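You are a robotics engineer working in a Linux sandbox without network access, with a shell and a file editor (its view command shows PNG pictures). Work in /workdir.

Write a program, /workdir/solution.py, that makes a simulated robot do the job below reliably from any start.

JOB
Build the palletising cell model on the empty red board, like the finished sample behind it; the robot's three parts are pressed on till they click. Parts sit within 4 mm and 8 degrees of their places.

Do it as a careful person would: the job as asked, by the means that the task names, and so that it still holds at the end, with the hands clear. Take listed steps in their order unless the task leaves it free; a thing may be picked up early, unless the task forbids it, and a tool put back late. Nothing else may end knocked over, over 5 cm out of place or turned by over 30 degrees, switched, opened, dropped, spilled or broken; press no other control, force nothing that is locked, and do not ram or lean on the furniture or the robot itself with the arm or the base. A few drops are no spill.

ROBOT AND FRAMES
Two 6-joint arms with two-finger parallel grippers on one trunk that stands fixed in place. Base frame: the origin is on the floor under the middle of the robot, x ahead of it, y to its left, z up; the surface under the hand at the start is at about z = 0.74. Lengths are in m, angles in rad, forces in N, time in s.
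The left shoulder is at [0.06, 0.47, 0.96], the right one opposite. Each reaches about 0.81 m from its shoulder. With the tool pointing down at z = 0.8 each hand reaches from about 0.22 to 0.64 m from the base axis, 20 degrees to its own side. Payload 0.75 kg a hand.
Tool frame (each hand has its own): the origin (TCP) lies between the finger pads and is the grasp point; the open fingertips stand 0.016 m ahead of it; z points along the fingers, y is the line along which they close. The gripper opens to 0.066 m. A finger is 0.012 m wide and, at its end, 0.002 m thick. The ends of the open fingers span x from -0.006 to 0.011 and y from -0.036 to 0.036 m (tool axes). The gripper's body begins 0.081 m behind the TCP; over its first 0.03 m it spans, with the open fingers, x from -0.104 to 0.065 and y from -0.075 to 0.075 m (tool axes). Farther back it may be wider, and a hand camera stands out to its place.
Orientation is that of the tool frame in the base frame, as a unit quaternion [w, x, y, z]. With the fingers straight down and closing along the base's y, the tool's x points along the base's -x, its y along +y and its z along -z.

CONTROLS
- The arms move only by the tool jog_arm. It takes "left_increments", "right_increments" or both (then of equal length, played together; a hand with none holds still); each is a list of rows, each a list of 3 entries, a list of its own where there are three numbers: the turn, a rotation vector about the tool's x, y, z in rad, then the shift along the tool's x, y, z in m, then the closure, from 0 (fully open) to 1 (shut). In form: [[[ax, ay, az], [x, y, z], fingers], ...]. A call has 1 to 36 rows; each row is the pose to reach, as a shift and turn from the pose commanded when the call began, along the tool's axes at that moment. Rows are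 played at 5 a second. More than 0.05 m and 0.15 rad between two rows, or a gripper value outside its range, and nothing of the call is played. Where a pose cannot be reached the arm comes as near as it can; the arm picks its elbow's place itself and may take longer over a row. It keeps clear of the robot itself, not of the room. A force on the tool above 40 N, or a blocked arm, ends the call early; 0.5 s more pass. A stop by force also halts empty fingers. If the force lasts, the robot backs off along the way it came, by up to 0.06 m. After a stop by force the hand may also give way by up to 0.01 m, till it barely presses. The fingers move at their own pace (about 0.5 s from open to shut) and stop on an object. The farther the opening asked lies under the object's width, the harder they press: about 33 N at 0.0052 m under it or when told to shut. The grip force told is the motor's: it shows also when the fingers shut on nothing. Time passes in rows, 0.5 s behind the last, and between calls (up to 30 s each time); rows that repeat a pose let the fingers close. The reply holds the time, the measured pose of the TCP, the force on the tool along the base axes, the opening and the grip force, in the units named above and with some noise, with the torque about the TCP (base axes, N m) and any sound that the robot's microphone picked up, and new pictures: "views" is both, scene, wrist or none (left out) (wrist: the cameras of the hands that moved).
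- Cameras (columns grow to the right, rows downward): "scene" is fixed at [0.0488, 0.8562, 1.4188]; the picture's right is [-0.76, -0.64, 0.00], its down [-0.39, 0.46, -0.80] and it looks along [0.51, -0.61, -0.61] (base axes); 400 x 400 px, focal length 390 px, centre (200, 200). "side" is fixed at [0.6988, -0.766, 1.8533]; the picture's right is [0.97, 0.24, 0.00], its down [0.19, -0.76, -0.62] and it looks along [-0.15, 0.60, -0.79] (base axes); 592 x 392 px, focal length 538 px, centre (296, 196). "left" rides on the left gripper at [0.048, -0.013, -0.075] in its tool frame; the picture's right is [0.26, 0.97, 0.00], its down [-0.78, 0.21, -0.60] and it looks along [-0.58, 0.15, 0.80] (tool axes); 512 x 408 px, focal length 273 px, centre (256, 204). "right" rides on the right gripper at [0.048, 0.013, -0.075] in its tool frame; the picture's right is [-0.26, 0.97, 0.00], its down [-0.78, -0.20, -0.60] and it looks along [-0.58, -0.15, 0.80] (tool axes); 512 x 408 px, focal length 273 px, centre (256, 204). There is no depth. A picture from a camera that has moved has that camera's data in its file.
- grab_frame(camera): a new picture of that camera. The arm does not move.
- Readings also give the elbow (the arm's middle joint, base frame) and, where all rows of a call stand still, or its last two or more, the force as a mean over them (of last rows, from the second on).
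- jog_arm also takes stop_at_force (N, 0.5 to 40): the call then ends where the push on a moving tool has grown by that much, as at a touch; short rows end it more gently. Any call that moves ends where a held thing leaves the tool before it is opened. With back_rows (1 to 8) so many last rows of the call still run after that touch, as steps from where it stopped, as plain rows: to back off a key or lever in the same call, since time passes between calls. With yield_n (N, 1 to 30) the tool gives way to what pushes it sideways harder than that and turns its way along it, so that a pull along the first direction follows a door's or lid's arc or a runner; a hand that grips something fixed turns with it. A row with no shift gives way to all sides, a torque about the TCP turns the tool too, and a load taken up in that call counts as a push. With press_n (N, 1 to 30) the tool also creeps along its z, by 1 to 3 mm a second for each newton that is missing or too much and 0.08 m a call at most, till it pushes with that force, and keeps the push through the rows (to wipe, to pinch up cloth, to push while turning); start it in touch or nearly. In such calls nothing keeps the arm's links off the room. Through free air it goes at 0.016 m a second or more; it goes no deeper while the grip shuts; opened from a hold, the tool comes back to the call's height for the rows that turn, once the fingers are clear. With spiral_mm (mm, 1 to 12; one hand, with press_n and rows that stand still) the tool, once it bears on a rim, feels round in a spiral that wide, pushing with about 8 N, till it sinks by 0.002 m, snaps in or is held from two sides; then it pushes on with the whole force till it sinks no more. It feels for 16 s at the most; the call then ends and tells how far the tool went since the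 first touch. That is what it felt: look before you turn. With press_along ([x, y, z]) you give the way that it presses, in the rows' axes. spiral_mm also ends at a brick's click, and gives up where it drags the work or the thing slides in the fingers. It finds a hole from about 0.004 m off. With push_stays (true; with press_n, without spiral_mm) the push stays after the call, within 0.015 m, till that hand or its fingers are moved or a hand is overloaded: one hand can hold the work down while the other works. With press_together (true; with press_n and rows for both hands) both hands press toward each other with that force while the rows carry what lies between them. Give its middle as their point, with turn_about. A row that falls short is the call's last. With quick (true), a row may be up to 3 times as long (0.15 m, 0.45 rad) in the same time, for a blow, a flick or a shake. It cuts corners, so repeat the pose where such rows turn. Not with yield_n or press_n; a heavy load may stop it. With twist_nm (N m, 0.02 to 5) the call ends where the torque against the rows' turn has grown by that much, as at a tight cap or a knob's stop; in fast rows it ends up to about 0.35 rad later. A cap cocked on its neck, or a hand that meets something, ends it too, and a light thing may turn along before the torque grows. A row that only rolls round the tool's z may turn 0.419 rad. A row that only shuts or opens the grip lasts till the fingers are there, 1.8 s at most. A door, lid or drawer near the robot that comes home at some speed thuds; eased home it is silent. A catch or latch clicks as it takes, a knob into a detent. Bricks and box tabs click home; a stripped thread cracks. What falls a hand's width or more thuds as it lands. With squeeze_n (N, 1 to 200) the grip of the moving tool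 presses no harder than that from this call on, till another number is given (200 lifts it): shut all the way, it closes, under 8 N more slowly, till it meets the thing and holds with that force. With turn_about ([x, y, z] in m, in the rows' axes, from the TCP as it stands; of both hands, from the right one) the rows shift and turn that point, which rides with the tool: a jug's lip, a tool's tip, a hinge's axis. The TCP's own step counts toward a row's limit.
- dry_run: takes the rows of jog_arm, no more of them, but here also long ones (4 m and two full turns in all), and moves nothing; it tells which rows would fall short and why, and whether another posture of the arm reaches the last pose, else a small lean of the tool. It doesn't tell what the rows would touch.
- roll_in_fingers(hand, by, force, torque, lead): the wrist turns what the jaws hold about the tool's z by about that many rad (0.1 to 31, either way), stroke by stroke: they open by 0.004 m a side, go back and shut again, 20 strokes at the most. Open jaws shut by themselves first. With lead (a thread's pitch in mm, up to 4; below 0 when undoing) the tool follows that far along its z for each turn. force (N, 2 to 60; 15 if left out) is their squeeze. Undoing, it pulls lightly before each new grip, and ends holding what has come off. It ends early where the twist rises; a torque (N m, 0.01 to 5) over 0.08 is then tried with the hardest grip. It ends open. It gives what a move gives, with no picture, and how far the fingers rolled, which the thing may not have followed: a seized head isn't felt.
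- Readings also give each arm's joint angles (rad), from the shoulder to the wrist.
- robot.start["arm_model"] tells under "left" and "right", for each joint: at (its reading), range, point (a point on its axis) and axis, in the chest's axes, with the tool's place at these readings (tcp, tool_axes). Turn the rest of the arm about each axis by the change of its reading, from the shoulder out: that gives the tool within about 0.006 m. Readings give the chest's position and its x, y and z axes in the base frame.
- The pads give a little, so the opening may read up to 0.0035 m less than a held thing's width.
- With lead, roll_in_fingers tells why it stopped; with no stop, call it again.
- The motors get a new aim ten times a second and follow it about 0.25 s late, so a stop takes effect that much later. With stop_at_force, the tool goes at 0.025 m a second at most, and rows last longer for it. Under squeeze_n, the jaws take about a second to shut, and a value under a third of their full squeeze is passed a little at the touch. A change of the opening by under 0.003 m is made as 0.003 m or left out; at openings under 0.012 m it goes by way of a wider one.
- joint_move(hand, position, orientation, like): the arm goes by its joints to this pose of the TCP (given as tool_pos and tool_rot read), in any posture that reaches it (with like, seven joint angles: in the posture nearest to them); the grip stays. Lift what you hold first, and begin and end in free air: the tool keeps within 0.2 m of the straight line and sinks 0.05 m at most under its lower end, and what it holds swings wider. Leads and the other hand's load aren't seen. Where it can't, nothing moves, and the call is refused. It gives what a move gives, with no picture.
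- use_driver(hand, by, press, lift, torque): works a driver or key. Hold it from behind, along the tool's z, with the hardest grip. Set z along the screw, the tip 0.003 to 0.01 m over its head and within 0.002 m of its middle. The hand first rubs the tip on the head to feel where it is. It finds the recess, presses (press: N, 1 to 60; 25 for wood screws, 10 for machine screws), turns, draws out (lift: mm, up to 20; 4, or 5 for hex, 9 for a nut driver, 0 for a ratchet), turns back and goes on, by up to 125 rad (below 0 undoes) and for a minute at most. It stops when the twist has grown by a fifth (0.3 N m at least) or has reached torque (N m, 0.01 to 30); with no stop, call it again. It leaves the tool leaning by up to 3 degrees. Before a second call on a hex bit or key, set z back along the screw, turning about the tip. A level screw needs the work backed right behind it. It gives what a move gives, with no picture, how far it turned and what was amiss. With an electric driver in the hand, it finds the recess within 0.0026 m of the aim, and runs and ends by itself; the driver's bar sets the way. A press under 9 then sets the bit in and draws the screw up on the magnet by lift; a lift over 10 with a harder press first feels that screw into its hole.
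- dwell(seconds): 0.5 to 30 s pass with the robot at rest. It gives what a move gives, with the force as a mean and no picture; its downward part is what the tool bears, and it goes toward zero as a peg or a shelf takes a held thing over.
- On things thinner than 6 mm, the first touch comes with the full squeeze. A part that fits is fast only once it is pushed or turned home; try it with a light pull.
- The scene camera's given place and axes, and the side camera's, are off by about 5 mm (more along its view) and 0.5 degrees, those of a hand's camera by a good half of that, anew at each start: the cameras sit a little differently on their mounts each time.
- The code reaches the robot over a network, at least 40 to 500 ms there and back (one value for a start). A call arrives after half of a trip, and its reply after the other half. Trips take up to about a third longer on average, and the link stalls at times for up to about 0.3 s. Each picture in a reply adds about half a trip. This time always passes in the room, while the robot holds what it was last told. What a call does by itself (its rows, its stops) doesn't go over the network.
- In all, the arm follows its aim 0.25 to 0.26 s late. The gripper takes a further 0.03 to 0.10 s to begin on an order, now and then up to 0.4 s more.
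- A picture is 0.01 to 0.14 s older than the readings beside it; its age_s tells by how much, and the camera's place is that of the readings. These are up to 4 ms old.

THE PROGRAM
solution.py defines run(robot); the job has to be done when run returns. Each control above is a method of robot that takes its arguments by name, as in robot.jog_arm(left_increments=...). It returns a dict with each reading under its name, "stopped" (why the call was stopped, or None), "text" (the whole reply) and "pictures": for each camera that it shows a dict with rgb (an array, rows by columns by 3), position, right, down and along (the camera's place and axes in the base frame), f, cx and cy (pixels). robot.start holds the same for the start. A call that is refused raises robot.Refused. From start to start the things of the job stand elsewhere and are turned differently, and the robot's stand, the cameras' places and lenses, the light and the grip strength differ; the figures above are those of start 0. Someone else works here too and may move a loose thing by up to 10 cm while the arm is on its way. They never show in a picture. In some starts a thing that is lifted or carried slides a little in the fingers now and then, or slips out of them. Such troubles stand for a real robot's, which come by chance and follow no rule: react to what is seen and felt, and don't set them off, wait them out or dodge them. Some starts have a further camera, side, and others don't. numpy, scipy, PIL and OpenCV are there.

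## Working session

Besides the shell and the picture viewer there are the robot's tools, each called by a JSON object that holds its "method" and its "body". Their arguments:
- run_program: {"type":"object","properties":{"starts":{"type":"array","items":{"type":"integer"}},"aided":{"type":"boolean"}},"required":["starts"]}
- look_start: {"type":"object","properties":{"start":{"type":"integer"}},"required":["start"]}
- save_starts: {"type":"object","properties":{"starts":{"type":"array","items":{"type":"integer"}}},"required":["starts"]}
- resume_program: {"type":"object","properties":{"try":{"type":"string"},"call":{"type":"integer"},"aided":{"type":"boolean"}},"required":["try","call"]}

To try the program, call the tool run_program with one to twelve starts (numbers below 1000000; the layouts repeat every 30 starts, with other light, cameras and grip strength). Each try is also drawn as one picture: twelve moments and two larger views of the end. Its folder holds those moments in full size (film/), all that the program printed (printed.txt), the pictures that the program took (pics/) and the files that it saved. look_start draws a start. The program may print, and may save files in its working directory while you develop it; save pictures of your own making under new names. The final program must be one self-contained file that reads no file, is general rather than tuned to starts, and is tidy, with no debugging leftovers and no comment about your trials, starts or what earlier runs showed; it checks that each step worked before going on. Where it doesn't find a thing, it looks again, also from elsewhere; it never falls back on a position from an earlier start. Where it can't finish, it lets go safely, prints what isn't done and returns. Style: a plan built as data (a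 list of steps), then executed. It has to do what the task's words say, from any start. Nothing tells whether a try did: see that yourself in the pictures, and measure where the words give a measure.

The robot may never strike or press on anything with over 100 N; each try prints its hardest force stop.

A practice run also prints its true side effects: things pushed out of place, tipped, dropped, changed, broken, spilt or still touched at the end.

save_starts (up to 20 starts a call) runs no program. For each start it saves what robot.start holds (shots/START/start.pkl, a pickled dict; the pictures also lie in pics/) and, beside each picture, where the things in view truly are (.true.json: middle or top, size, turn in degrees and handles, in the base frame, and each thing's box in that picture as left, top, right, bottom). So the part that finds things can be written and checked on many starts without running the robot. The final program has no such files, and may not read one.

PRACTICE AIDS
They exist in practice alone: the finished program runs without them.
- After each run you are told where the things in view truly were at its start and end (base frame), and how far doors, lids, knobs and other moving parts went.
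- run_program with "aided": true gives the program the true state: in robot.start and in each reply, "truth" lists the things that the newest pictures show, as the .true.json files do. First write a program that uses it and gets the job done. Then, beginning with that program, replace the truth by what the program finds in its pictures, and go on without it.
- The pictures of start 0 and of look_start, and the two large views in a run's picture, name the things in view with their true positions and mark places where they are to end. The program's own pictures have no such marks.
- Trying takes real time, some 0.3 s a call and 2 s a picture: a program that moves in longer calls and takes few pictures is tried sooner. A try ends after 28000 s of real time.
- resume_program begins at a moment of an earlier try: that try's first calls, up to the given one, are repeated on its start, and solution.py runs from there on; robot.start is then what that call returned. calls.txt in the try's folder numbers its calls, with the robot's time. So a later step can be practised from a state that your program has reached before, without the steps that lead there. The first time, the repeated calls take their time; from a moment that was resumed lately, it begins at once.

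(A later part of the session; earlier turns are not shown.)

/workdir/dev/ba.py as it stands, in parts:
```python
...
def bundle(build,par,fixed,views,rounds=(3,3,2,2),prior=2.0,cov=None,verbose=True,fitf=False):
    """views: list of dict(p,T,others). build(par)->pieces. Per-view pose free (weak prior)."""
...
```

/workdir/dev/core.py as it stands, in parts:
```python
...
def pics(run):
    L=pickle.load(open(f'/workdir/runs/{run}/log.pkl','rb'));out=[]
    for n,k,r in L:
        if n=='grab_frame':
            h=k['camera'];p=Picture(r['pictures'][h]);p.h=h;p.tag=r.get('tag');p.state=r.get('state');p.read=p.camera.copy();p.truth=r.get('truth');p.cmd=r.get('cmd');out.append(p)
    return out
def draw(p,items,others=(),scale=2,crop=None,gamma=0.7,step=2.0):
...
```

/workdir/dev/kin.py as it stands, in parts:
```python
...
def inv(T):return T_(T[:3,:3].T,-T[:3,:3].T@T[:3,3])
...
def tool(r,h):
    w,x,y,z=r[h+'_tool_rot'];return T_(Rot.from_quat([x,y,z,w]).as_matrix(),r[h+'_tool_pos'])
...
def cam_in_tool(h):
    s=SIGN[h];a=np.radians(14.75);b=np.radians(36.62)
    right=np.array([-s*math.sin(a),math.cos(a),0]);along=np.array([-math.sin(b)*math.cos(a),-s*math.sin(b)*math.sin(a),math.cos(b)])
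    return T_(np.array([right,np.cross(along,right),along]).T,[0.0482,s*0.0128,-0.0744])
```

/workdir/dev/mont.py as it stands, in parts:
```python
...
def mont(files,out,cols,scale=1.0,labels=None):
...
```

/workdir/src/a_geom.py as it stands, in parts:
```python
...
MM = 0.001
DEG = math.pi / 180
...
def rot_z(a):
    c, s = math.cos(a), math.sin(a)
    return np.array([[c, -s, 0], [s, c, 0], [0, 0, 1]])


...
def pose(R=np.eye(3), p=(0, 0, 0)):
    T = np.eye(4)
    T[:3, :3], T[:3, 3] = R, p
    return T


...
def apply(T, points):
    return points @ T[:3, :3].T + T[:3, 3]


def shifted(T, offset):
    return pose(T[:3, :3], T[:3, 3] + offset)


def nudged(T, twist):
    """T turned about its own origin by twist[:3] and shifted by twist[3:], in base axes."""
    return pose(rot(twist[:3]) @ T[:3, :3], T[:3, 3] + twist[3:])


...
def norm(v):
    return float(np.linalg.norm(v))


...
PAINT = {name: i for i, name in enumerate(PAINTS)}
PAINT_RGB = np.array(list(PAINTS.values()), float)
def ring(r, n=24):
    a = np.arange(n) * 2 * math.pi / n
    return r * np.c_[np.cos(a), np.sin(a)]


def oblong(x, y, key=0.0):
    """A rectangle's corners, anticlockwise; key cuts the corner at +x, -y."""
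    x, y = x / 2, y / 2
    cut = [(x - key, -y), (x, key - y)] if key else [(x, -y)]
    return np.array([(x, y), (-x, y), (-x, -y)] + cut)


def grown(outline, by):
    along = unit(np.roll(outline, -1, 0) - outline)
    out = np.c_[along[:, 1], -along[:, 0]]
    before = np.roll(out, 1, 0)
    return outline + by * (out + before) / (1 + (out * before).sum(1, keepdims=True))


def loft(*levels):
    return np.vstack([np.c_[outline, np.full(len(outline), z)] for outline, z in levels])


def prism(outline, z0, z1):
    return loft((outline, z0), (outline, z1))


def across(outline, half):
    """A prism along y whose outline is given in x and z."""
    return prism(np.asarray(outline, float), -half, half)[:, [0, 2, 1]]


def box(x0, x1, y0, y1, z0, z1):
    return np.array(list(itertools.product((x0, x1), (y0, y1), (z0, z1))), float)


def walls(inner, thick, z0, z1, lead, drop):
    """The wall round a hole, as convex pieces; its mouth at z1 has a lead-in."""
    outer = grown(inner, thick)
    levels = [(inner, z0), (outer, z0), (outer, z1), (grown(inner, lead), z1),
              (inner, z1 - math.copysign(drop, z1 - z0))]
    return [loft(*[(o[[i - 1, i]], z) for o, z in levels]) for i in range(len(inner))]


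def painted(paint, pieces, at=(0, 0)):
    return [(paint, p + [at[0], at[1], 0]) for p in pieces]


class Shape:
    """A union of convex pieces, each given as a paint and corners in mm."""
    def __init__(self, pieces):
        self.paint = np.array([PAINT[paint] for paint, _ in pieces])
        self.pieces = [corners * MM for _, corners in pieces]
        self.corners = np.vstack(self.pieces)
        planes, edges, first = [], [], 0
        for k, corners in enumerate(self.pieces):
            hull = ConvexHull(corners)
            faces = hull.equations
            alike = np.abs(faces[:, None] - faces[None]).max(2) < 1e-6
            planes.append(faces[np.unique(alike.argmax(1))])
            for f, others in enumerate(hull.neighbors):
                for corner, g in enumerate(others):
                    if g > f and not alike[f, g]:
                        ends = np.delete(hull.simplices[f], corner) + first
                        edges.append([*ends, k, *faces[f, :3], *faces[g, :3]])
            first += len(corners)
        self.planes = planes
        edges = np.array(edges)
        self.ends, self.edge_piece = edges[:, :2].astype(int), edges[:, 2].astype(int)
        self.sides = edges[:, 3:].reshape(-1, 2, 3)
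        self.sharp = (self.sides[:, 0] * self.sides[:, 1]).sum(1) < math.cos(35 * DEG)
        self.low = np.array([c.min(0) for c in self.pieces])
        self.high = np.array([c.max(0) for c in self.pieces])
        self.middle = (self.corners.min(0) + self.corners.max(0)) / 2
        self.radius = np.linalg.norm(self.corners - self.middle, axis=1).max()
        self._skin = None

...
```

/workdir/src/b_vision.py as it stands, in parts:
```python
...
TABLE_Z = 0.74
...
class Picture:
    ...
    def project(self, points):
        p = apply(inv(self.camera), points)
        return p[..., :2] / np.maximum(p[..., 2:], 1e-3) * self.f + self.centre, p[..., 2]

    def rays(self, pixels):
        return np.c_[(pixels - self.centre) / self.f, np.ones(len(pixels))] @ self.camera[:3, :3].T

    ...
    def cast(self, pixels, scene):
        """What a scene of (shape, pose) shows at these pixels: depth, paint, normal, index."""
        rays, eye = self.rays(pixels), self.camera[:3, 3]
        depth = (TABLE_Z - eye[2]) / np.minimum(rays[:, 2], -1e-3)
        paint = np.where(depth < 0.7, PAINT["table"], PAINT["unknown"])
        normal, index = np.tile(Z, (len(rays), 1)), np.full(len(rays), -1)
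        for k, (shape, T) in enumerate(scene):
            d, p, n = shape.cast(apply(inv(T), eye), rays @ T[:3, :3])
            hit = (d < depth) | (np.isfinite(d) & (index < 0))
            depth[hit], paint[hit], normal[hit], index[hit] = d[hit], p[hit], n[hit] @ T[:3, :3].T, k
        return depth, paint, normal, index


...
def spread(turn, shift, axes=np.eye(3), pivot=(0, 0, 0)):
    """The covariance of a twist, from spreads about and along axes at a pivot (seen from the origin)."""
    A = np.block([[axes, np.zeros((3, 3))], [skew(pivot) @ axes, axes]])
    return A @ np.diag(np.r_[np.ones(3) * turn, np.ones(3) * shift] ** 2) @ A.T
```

```bash
cd /workdir; export OMP_NUM_THREADS=1 OPENBLAS_NUM_THREADS=1; cat > src/c_search.py <<'E'


# ---------------------------------------------------------------- seeing colours

def tones(rgb):
    """Brightness, redness and yellowness, on scales that shade and colour cast only shift."""
    r, g, b = np.moveaxis(np.log(np.asarray(rgb, np.float32) + 12), -1, 0)
    return np.stack([(r + g + b) / 3, r - g, g - b], -1)


PAINT_TONE = tones(PAINT_RGB)
TONE_SPREAD = np.array([0.33, 0.06, 0.1], np.float32)


def likeness(picture, tint):
    """For each paint, how well each pixel's colour goes with it (0 to 1)."""
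    seen = tones(cv2.GaussianBlur(picture.rgb, (0, 0), 0.7)) - tint
    apart = np.array([(((seen - tone) / TONE_SPREAD) ** 2).sum(2) for tone in PAINT_TONE], np.float32)
    apart[[PAINT["unknown"], PAINT["finger"]]] = 20
    return np.exp(-0.3 * (apart - apart.min(0)))


def sketch(picture, scene, canvas, corner=(0, 0)):
    """Paints a scene of (shape, pose) on the canvas, far pieces first."""
    pieces = []
    for shape, T in scene:
        pixels, depth = picture.project(apply(T, shape.corners))
        pixels = np.clip((pixels - corner) * 8, -40000, 40000).astype(np.int32)
        for paint, part in zip(shape.paint, shape.slices):
            if depth[part].max() > 0.02:
                pieces.append((depth[part].max(), paint, pixels[part]))
    for _, paint, pixels in sorted(pieces, key=lambda piece: -piece[0]):
        cv2.fillConvexPoly(canvas, cv2.convexHull(pixels), int(paint), cv2.LINE_8, 3)
    return canvas


def coarse_match(picture, like, shape, guesses, reach, others):
    """Each guessed pose, slid across the picture to where its colours match best, with its score."""
    eye = picture.camera[:3, 3]
    far = norm(apply(guesses[0], shape.middle) - eye)
    size = picture.size[::-1]
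    behind = sketch(picture, others, np.full(size, PAINT["table"], np.uint8))
    nearer = [(s, T) for s, T in others if norm(apply(T, s.middle) - eye) < far and s.radius < 0.15]
    hidden = (sketch(picture, nearer, np.zeros(size, np.uint8)) > 0) | (behind == PAINT["finger"])
    usual = np.take_along_axis(like, behind[None], 0)[0]
    paints = np.unique(shape.paint)
    margin = reach + 100
    gain = [np.pad((like[k] - usual) * ~hidden, margin) for k in paints]
    stray = np.maximum(np.max(gain, 0), 0)
    found = []
    for T in guesses:
        pixels = picture.project(apply(T, shape.corners))[0]
        low = np.maximum(pixels.min(0) - 5, -99).astype(int)
        high = np.minimum(pixels.max(0) + 6, picture.size + 99).astype(int)
        if (high - low).min() < 4:
            continue
        drawn = sketch(picture, [(shape, T)], np.zeros((high - low)[::-1], np.uint8), low)
        rim = (cv2.dilate(drawn, np.ones((7, 7), np.uint8)) > 0) & (drawn == 0)
        window = tuple(slice(low[i] + margin - reach, high[i] + margin + reach) for i in (1, 0))
        layers = [(g, drawn == k) for g, k in zip(gain, paints)] + [(stray, -1.0 * rim)]
        score = sum(cv2.matchTemplate(g[window], t.astype(np.float32), cv2.TM_CCORR) for g, t in layers if t.any())
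        _, best, _, at = cv2.minMaxLoc(np.float32(score))
        middle = apply(T, shape.middle)
        pixel, depth = picture.project(middle[None])
        moved = eye + picture.rays(pixel + at - reach)[0] * depth
        found.append((best, best / max(1, (drawn > 0).sum()), shifted(T, moved - middle)))
    return sorted(found, key=lambda f: -f[0])
E
python - <<'E'
s=open('/workdir/src/a_geom.py').read()
s=s.replace("""        self.corners = np.vstack(self.pieces)
""","""        self.corners = np.vstack(self.pieces)
        stops = np.cumsum([len(corners) for corners in self.pieces])
        self.slices = [slice(stop - len(corners), stop) for stop, corners in zip(stops, self.pieces)]
""")
open('/workdir/src/a_geom.py','w').write(s)
E
cat > dev/parts0.py <<'E'
from ba import *
import kin
cams=pickle.load(open('/workdir/dev/cams.pkl','rb'))
def fingers(w):
    blade=np.array([(x,y,15.55) for x in(8.76,-1.18) for y in(-.1,1.56)]+[(-27.3,7,-58.5),(-27.3,24,-58.5),(20.9,5.2,-43.5),(20.9,26.5,-43.5)])
    c=ring(11.5,12)+[17.4,-51.8];bulge=np.vstack([np.c_[c[:,0],np.full(12,y),c[:,1]] for y in(7,25)]+[box(-27,18,9,26,-70,-69)])
    return Shape([('finger',(k+[0,w/2,0])*[1,s,1]) for s in(1,-1) for k in(blade,bulge)])
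FO=fingers(66)
def prep(p):
    p.mount=nudged(kin.cam_in_tool(p.h),cams[p.h]+[0,0,0,0,0,.0015]);p.f=271.6
    p.tool=p.read@inv(kin.cam_in_tool(p.h));p.camera=p.tool@p.mount;p.fing=[(FO,p.tool)];return p
S=[prep(p) for p in pics('006_start0')+pics('007_start0')]
S5=[prep(p) for p in pics('005_start0')]
def start(p,sh,guesses,reach=45,others=[]):
    like=likeness(p,np.zeros(3,np.float32));best=None
    for sc,_,T in coarse_match(p,like,sh,guesses,reach,p.fing+others)[:3]:
        m=fit(p,sh,T,spread(3*DEG,8*MM),p.fing+others,12)
        if best is None or m.share>best.share:best=m
    return dict(p=p,T=best.pose,prior=best.pose,others=p.fing+others,share=best.share)
def show(V,sh,out,cols=4,crop=170,scale=3):
    mont([draw(v['p'],[(sh,v['T'])],v['others'],scale,crop,step=1.5) for v in V],out,cols,labels=[f"{i} {v['share']:.2f}" for i,v in enumerate(V)])
def along_y(outline,y0,y1):return prism(np.asarray(outline,float),y0,y1)[:,[0,2,1]]
def rounded(x,y,r):return np.array([(x/2,y/2-r),(x/2-r,y/2),(r-x/2,y/2),(-x/2,y/2-r),(-x/2,r-y/2),(r-x/2,-y/2),(x/2-r,-y/2),(x/2,r-y/2)])
def base(P):
    g=type('g',(),P)
    return painted('black',[prism(oblong(g.w,g.w,g.k),0,g.h),loft((ring(g.r0),g.h),(ring(g.r1),g.h1))])+painted('steel',[prism(oblong(g.p,g.p,g.pk),g.h1,g.top)])
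def upper(P):
    g=type('g',(),P)
    out=painted('cream',walls(oblong(g.si,g.si,g.sk),g.st,g.sh,0,g.sl,g.sd)+[prism(ring(g.r),g.sh,g.z1),
      loft((oblong(g.a0,g.b0)+[g.x0,0],g.z1),(oblong(g.a1,g.b1)+[g.x1,0],g.z2)),
      loft((oblong(g.a2,g.b2)+[g.x2,0],g.z2),(oblong(g.a3,g.b3)+[g.x3,0],g.z3))])
    out+=painted('black',[across(ring(g.dr,20)+[g.dx,g.dz],g.dy)])+painted('steel',[prism(oblong(g.p,g.p,g.pk)+[g.x3,0],g.z3,g.top)])
    return out
def fore(P):
    g=type('g',(),P)
    out=painted('cream',walls(oblong(g.si,g.si,g.sk),g.st,g.sh,0,g.sl,g.sd)+[
      loft((box(g.xa,g.xb,-g.b0,g.b0,0,0)[::2,:2],g.sh),(box(g.xc,g.xd,-g.b1,g.b1,0,0)[::2,:2],g.z1)),
      np.vstack([box(20,20,-g.c0,g.c0,g.l0,g.u0)[:4],box(g.wx,g.wx,-g.c1,g.c1,g.l1,g.u1)[:4]]),across(ring(g.wr,16)+[g.wx,g.wz],g.wy),prism(ring(g.nr,12)+[g.wx,0],g.nz,g.wz)])
    out+=painted('black',[across(ring(g.dr,20)+[g.dx,g.dz],g.dy),box(g.mx,-10,-g.my,g.my,g.m0,g.m1),box(g.wx-g.bx,g.wx+g.bx,-g.by,g.by,g.bz0,g.bz1)])
    out+=painted('steel',[prism(ring(g.tr,12)+[g.wx,0],g.bz1,g.nz)])
    for s in(1,-1):out+=painted('red',[loft((ring(g.cr,12),g.cz),(ring(2,12),g.cz+g.ch))],(g.wx,s*g.cy))+painted('amber',[prism(ring(1.8,8),g.cz+g.ch,g.bz0)],(g.wx,s*g.cy))
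    return out
E
cat > dev/fit_base.py <<'E'
from parts0 import *
P=dict(w=46,k=9,h=10,r0=18.5,r1=17,h1=35,p=15,pk=4,top=47)
sh=Shape(base(P));T0=pose(rot_z(24*DEG),[.36,-.242,.74])
V=[start(S[i],sh,[T0]) for i in list(range(16,25))]
P=bundle(base,P,['w'],V,(8,6,4,3,2,2),prior=3)
show(V[:8],Shape(base(P)),'/workdir/view/a.png')
E
cd dev; time python fit_base.py
```

```text
rms 1.742 share 0.421 
rms 1.277 share 0.462 
rms 0.871 share 0.482 
rms 0.681 share 0.502 
rms 0.536 share 0.512 
rms 0.515 share 0.518 
k=8.89, h=11.99, r0=20.73, r1=18.56, h1=35.31(±0.2), p=14.62, pk=3.92(±0.2), top=46.30(±0.2)
real	0m2.569s
user	0m2.313s
sys	0m0.217s
```

View /workdir/view/a.png

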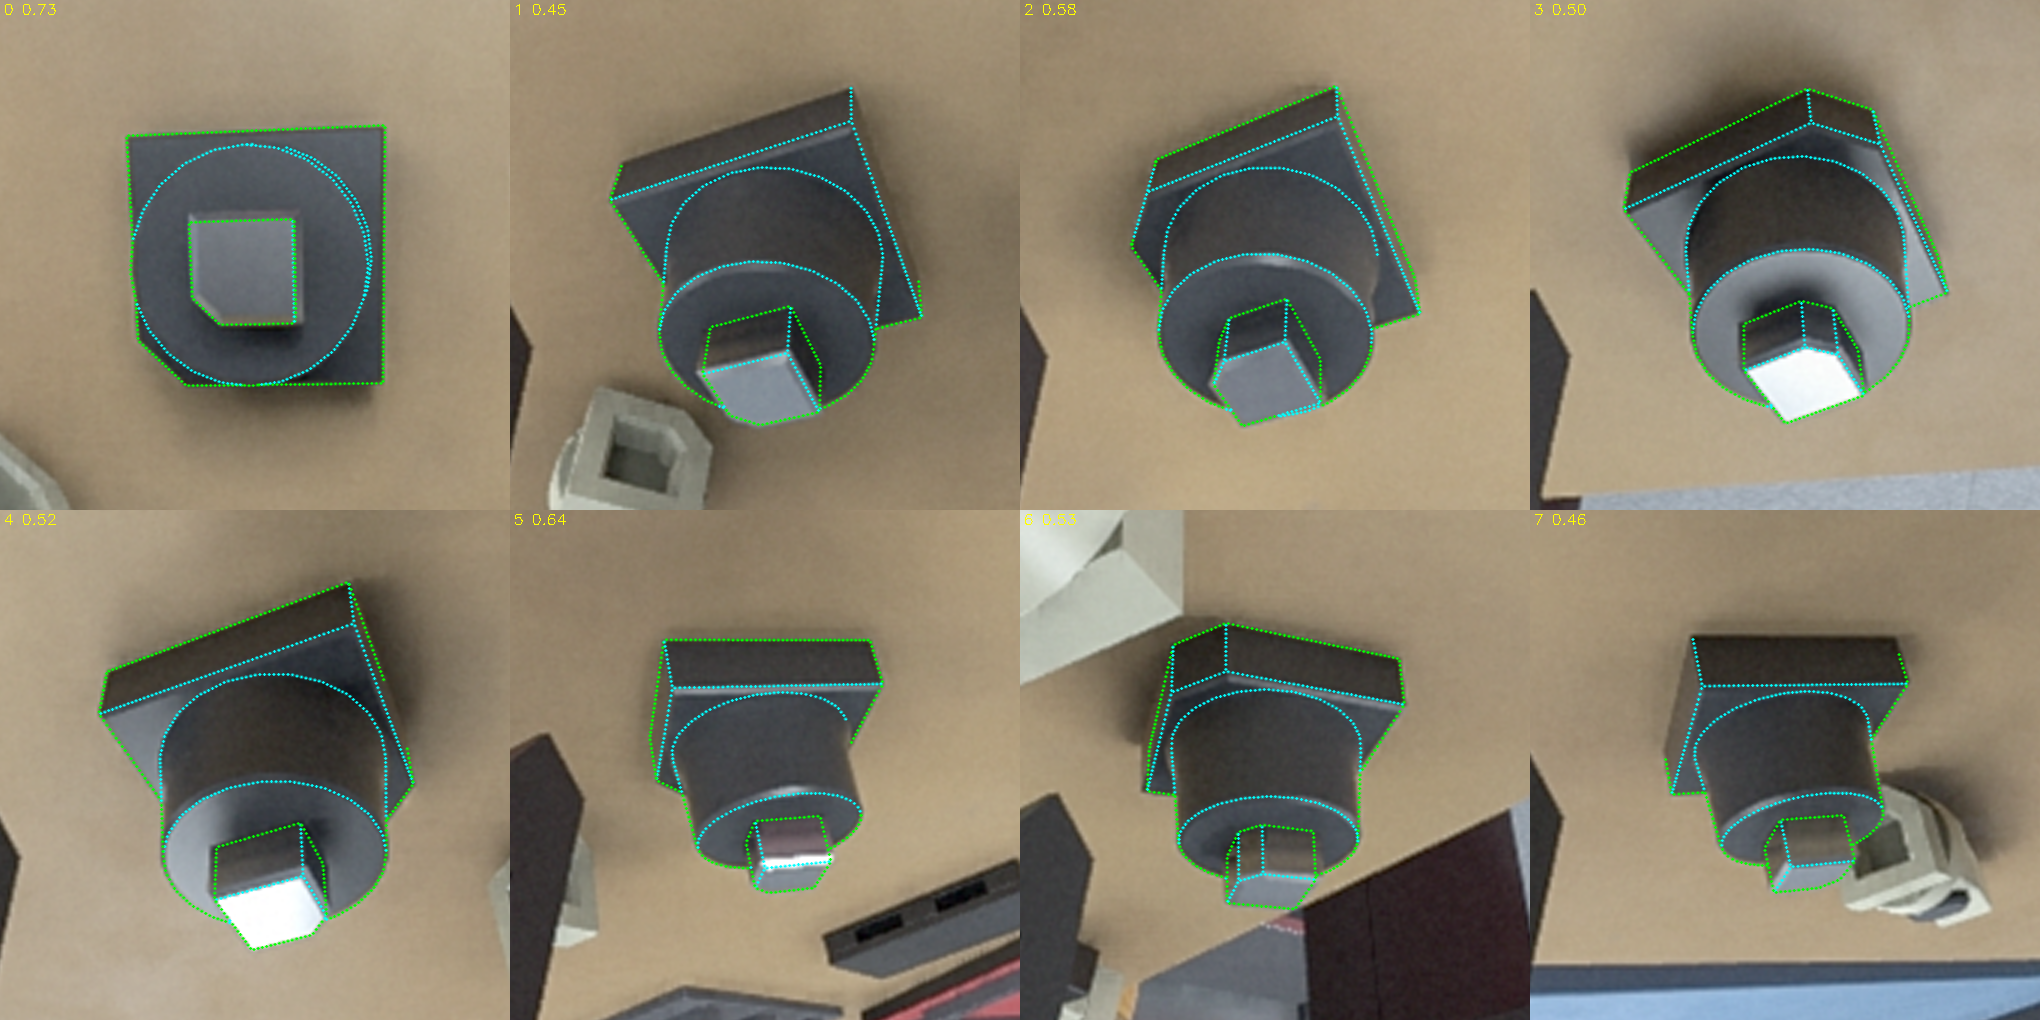

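```bash
cd /workdir; export OMP_NUM_THREADS=1 OPENBLAS_NUM_THREADS=1; python - <<'E'
s=open('/workdir/src/b_vision.py').read()
s=s.replace("""        depth = (TABLE_Z - eye[2]) / np.minimum(rays[:, 2], -1e-3)
        paint = np.where(depth < 0.7, PAINT["table"], PAINT["unknown"])
        normal, index = np.tile(Z, (len(rays), 1)), np.full(len(rays), -1)
""","""        paint = np.where(-rays[:, 2] * 0.7 > eye[2] - TABLE_Z, PAINT["table"], PAINT["unknown"])
        depth, normal, index = np.full(len(rays), 9.0), np.tile(Z, (len(rays), 1)), np.full(len(rays), -1)
""").replace("hit = (d < depth) | (np.isfinite(d) & (index < 0))","hit = d < depth")
open('/workdir/src/b_vision.py','w').write(s)
s=open('/workdir/dev/parts0.py').read()
s=s.replace("""    return painted('black',[prism(oblong(g.w,g.w,g.k),0,g.h),loft((ring(g.r0),g.h),(ring(g.r1),g.h1))])+painted('steel',[prism(oblong(g.p,g.p,g.pk),g.h1,g.top)])""",
"""    o=oblong(g.w,g.w,g.k);p=oblong(g.p,g.p,g.pk)
    return painted('black',[prism(o,0,g.h),loft((ring(g.r0),g.h),(ring(g.r1),g.h1))])+painted('steel',[loft((p,g.h1),(p,g.top-.8),(grown(p,-.8),g.top))])""")
s=s.replace("""painted('steel',[prism(oblong(g.p,g.p,g.pk)+[g.x3,0],g.z3,g.top)])""","""painted('steel',[loft((oblong(g.p,g.p,g.pk),g.z3),(oblong(g.p,g.p,g.pk),g.top-.8),(grown(oblong(g.p,g.p,g.pk),-.8),g.top))],(g.x3,0))""")
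open('/workdir/dev/parts0.py','w').write(s)
E
cd dev; sed -i 's/p=15,pk=4/p=16,pk=4.5/' fit_base.py; python fit_base.py | tail -2
cat > fit_upper.py <<'E'
from parts0 import *
P=dict(si=17,sk=4.5,st=6,sh=13,sl=1,sd=1.5,r=19,z1=24,a0=30,b0=28,x0=0,a1=25,b1=27,x1=-1,z2=48,a2=22,b2=22,x2=-2,a3=19,b3=20,x3=-12,z3=101,dr=10.5,dx=-1,dz=38,dy=17,p=13,pk=3.5,top=113)
sh=Shape(upper(P))
def lying(c,yaw,s):
    R=rot_z(yaw)@rot(X*s*math.pi/2);return pose(R,np.array(c)-R@sh.middle)
G=[lying([.455,-.295,.758],a*DEG,s) for a in range(0,360,12) for s in(1,-1)]
V=[start(S[i],sh,G,60) for i in(0,1,25,26,27,17)]
for v in V:print(v['T'][:3].ravel(),v['share'])
P=bundle(upper,P,['top','sl','sd'],V,(8,8,6,4,3,2,2),prior=3)
show(V,Shape(upper(P)),'/workdir/view/a.png',3,220)
pickle.dump((P,[v['T'] for v in V]),open('upper.pkl','wb'))
E
time python fit_upper.py
```

```text
rms 0.467 share 0.534 
k=9.02, h=12.22, r0=20.43, r1=18.43, h1=35.40, p=15.63, pk=4.28(±0.2), top=46.33(±0.2)
[ 0.2  -0.02 -0.98  0.55  0.98  0.02  0.2  -0.26  0.02 -1.    0.02  0.75] 0.10402798525936816
[-0.61  0.06 -0.79  0.52 -0.79  0.02  0.62 -0.3   0.05  1.    0.03  0.77] 0.15770177989289436
[ 0.36  0.    0.93  0.43  0.93 -0.05 -0.36 -0.28  0.05  1.   -0.02  0.76] 0.4419391352679267
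[ 0.3   0.02  0.95  0.43  0.95 -0.07 -0.29 -0.26  0.06  1.   -0.04  0.77] 0.3423847972623891
[ 0.23  0.03  0.97  0.41  0.97  0.   -0.23 -0.27 -0.01  1.   -0.03  0.76] 0.32891124806790856
[ 0.34  0.08  0.94  0.41  0.94 -0.03 -0.34 -0.28  0.    1.   -0.09  0.76] 0.5196467997272362
rms 1.818 share 0.317 
rms 1.59 share 0.378 
rms 1.215 share 0.402 
rms 0.863 share 0.414 
rms 0.668 share 0.432 
rms 0.512 share 0.443 
rms 0.49 share 0.451 
si=17.05(±0.3), sk=4.20(±0.2), st=6.91(±0.2), sh=12.25(±0.2), r=18.93, z1=24.75(±0.2), a0=29.67(±0.3), b0=24.91(±0.4), x0=-0.16(±0.2), a1=23.70(±0.3), b1=25.08(±0.3), x1=0.07(±0.2), z2=50.80(±0.2), a2=23.12(±0.2), b2=18.76(±0.2), x2=0.06(±0.2), a3=22.21(±0.2), b3=19.67(±0.2), x3=-9.17(±0.4), z3=100.81, dr=10.75, dx=0.29(±0.2), dz=40.12(±0.2), dy=16.99, p=14.61(±0.2), pk=5.35(±0.4)
real	0m4.910s
user	0m4.792s
sys	0m0.124s
```

View /workdir/view/a.png

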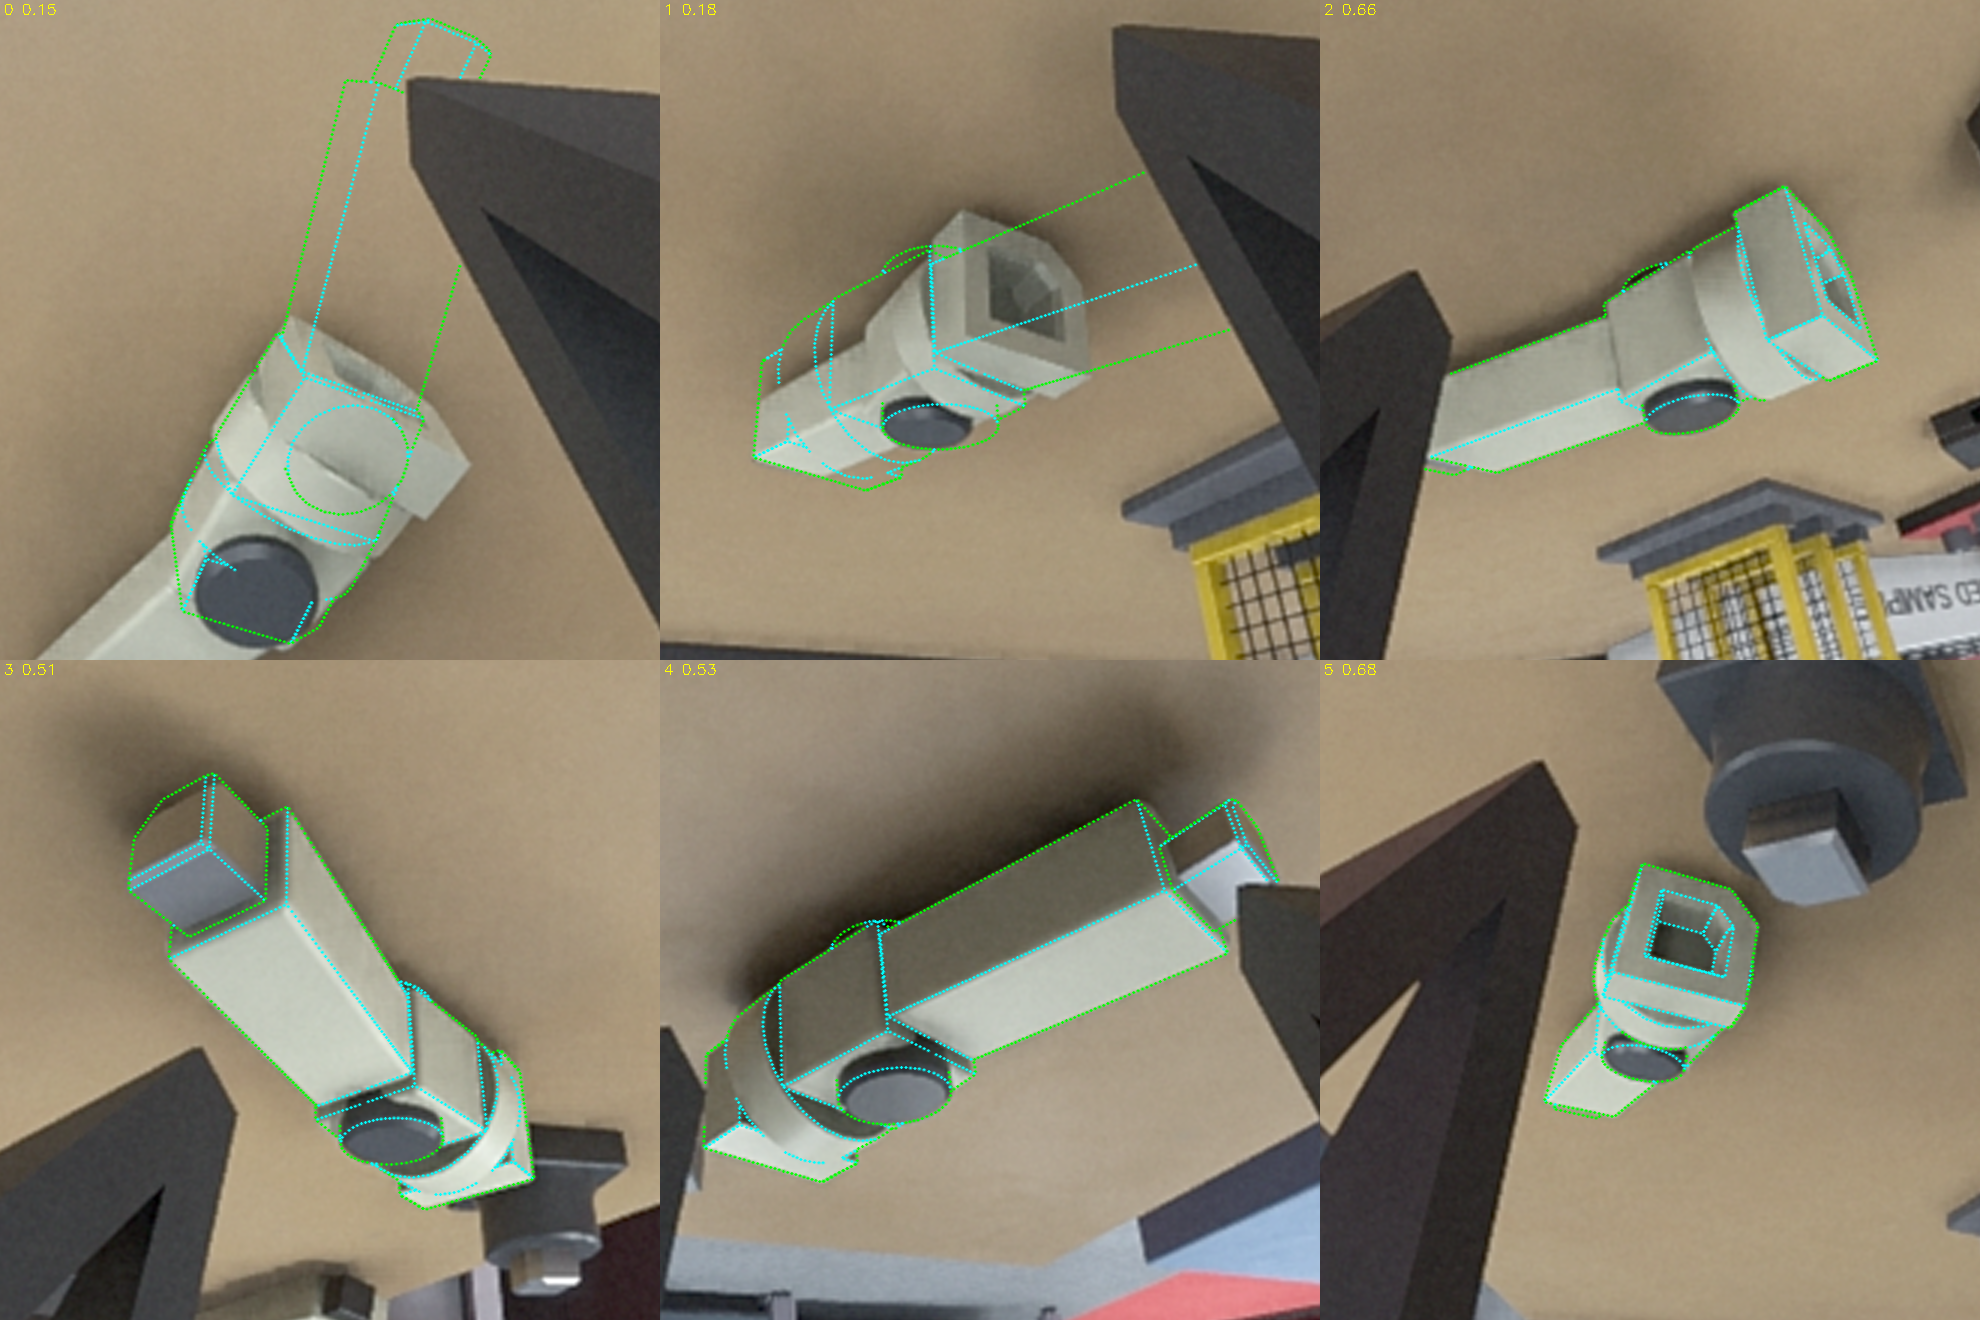

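```bash
cd /workdir/dev; export OMP_NUM_THREADS=1 OPENBLAS_NUM_THREADS=1; python - <<'E'
s=open('parts0.py').read()
s=s.replace("loft((oblong(g.a0,g.b0)+[g.x0,0],g.z1),(oblong(g.a1,g.b1)+[g.x1,0],g.z2))","loft((rounded(g.a0,g.b0,g.e),g.z1),(rounded(g.a1,g.b0,g.e),g.z2))")
s=s.replace("loft((oblong(g.a2,g.b2)+[g.x2,0],g.z2),(oblong(g.a3,g.b3)+[g.x3,0],g.z3))","loft((rounded(g.a2,g.b2,g.e)+[g.x2,0],g.z2),(rounded(g.a3,g.b2,g.e)+[g.x3,0],g.z3))")
s=s.replace("[g.dx,g.dz],g.dy)])+painted('steel',[loft","[0,g.dz],g.dy)])+painted('steel',[loft")
open('parts0.py','w').write(s)
E
cat > fit_upper.py <<'E'
from parts0 import *
P=dict(si=16.6,sk=4.2,st=7,sh=12.3,sl=1.3,sd=2.5,r=19,z1=24.7,a0=30,b0=26,a1=24,z2=51,a2=24,b2=20,x2=0,a3=23,x3=-10,z3=101,dr=10.7,dz=40,dy=17,p=14.6,pk=4.5,top=113,e=1.2)
sh=Shape(upper(P))
T0=pickle.load(open('upper.pkl','rb'))[1][2]
V=[start(S[i],sh,[T0],70) for i in(0,1,25,26,27,17,18,20,19,22,4,3)]
print([round(v['share'],2) for v in V]);V=[v for v in V if v['share']>.3]
P=bundle(upper,P,['top'],V,(6,4,3,2,2,2),prior=2)
show(V,Shape(upper(P)),'/workdir/view/a.png',4,170)
E
python fit_upper.py | tail -3
cat > fit_fore.py <<'E'
from parts0 import *
P=dict(si=15,sk=4,st=5,sh=12,sl=1.3,sd=2.5,xa=-14,xb=14,xc=-12,xd=30,b0=14,b1=14,z1=45,c0=11,c1=7,l0=27,u0=44,l1=30,u1=43,wx=121,wz=37,wr=8.5,wy=10,nr=6,nz=27,dr=9,dx=0,dz=28,dy=17,mx=-26,my=9,m0=19,m1=38,bx=4,by=19,bz0=8,bz1=11,tr=4,cr=4.5,cz=-2,ch=4,cy=12)
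sh=Shape(fore(P))
def lying(c,yaw,s):
    R=rot_z(yaw)@rot(X*s*math.pi/2);return pose(R,np.array(c)-R@sh.middle)
G=[lying([.335,-.02,.758],a*DEG,s) for a in range(0,360,8) for s in(1,-1)]
V=[start(S[i],sh,G,60) for i in(6,)];T0=V[0]['T'];print(T0)
V=[start(S[i],sh,[T0],70) for i in(5,6,7,8,9,10)]
B=pose(rot_z(-90*DEG),[.85,.19,.96])
G=[pose(rot_z(-92*DEG),[x,.2,.945]) for x in (.74,.76,.78,.8,.82,.84)]
V+=[start(S5[i],sh,G,70) for i in(29,30)]
print([round(v['share'],2) for v in V],V[-1]['T'])
P=bundle(fore,P,['wx'],V,(10,8,8,6,6,4,3,2,2),prior=4)
show(V,Shape(fore(P)),'/workdir/view/b.png',4,280,2)
pickle.dump((P,[v['T'] for v in V]),open('fore.pkl','wb'))
E
python fit_fore.py
```

```text
rms 0.415 share 0.618 
rms 0.411 share 0.618 
si=17.16(±0.5), sk=4.24(±0.2), st=6.98(±0.2), sh=12.19, sl=0.97(±0.3), sd=2.97(±1.6), r=19.16, z1=24.41, a0=28.50(±0.2), b0=26.39(±0.2), a1=24.04(±0.2), z2=50.92, a2=23.08(±0.2), b2=19.61(±0.2), x2=-0.14, a3=22.82(±0.2), x3=-9.53(±0.2), z3=100.79, dr=11.01, dz=40.17, dy=16.63, p=14.44(±0.2), pk=5.09(±0.4), e=0.33
[[ 0.1   0.22  0.97  0.3 ]
 [ 0.99  0.   -0.1  -0.09]
 [-0.02  0.98 -0.22  0.76]
 [ 0.    0.    0.    1.  ]]
[0.36, 0.3, 0.38, 0.37, 0.21, 0.19, 0.39, 0.37] [[-0.03  1.    0.04  0.8 ]
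 [-1.   -0.03  0.03  0.22]
 [ 0.03 -0.04  1.    0.96]
 [ 0.    0.    0.    1.  ]]
rms 2.514 share 0.323 
rms 1.385 share 0.453 
rms 1.225 share 0.521 
rms 0.992 share 0.531 
rms 0.931 share 0.548 
rms 0.721 share 0.549 
rms 0.618 share 0.557 
rms 0.491 share 0.566 
rms 0.473 share 0.562 
si=13.31, sk=2.19(±0.2), st=5.65, sh=12.05, sl=1.18, sd=-1.84, xa=-13.23, xb=14.75, xc=-11.65(±0.2), xd=30.95(±0.2), b0=10.75, b1=11.26, z1=44.96, c0=7.20, c1=7.29, l0=30.47, u0=47.01, l1=32.88(±0.3), u1=44.79(±0.3), wz=38.26(±0.3), wr=8.78, wy=9.02, nr=5.76(±0.2), nz=27.34(±0.3), dr=8.84, dx=2.04, dz=29.69, dy=14.80, mx=-26.31, my=9.08, m0=20.77, m1=40.18(±0.2), bx=4.75, by=17.74, bz0=7.94(±0.3), bz1=11.80(±0.3), tr=4.72, cr=5.17, cz=-2.92(±0.3), ch=4.24, cy=12.66
```

View /workdir/view/b.png

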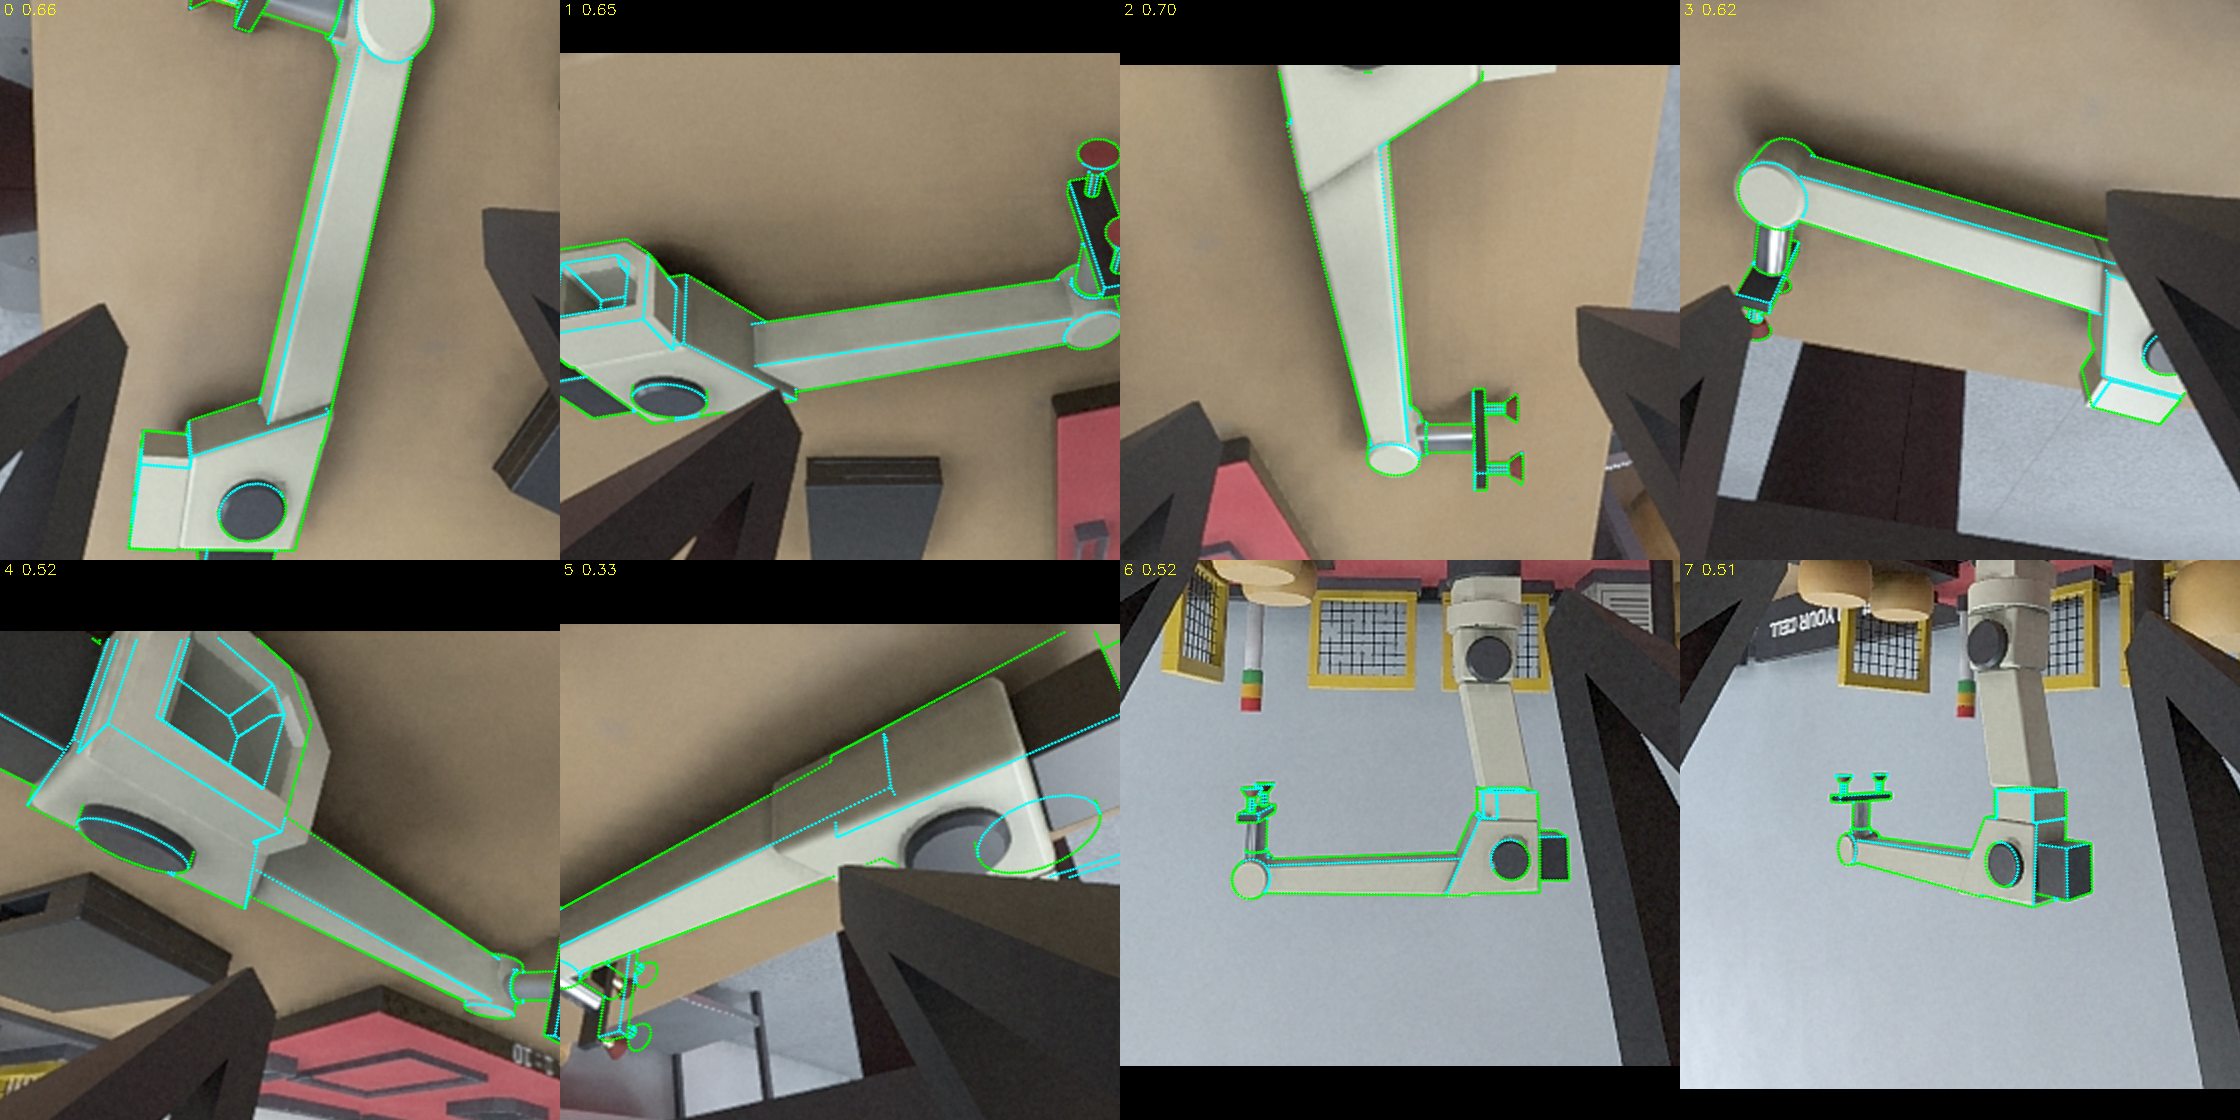

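```bash
cd /workdir/dev; export OMP_NUM_THREADS=1 OPENBLAS_NUM_THREADS=1; python -c "
from parts0 import *
I=[28,29,11,31,32,34,35,37,36,40,42,43]
mont([draw(S[i],[],scale=1.7,gamma=.6)[0:520,140:700] for i in I],'/workdir/view/a.png',4,labels=I)
"
```

```text
(no output)
```

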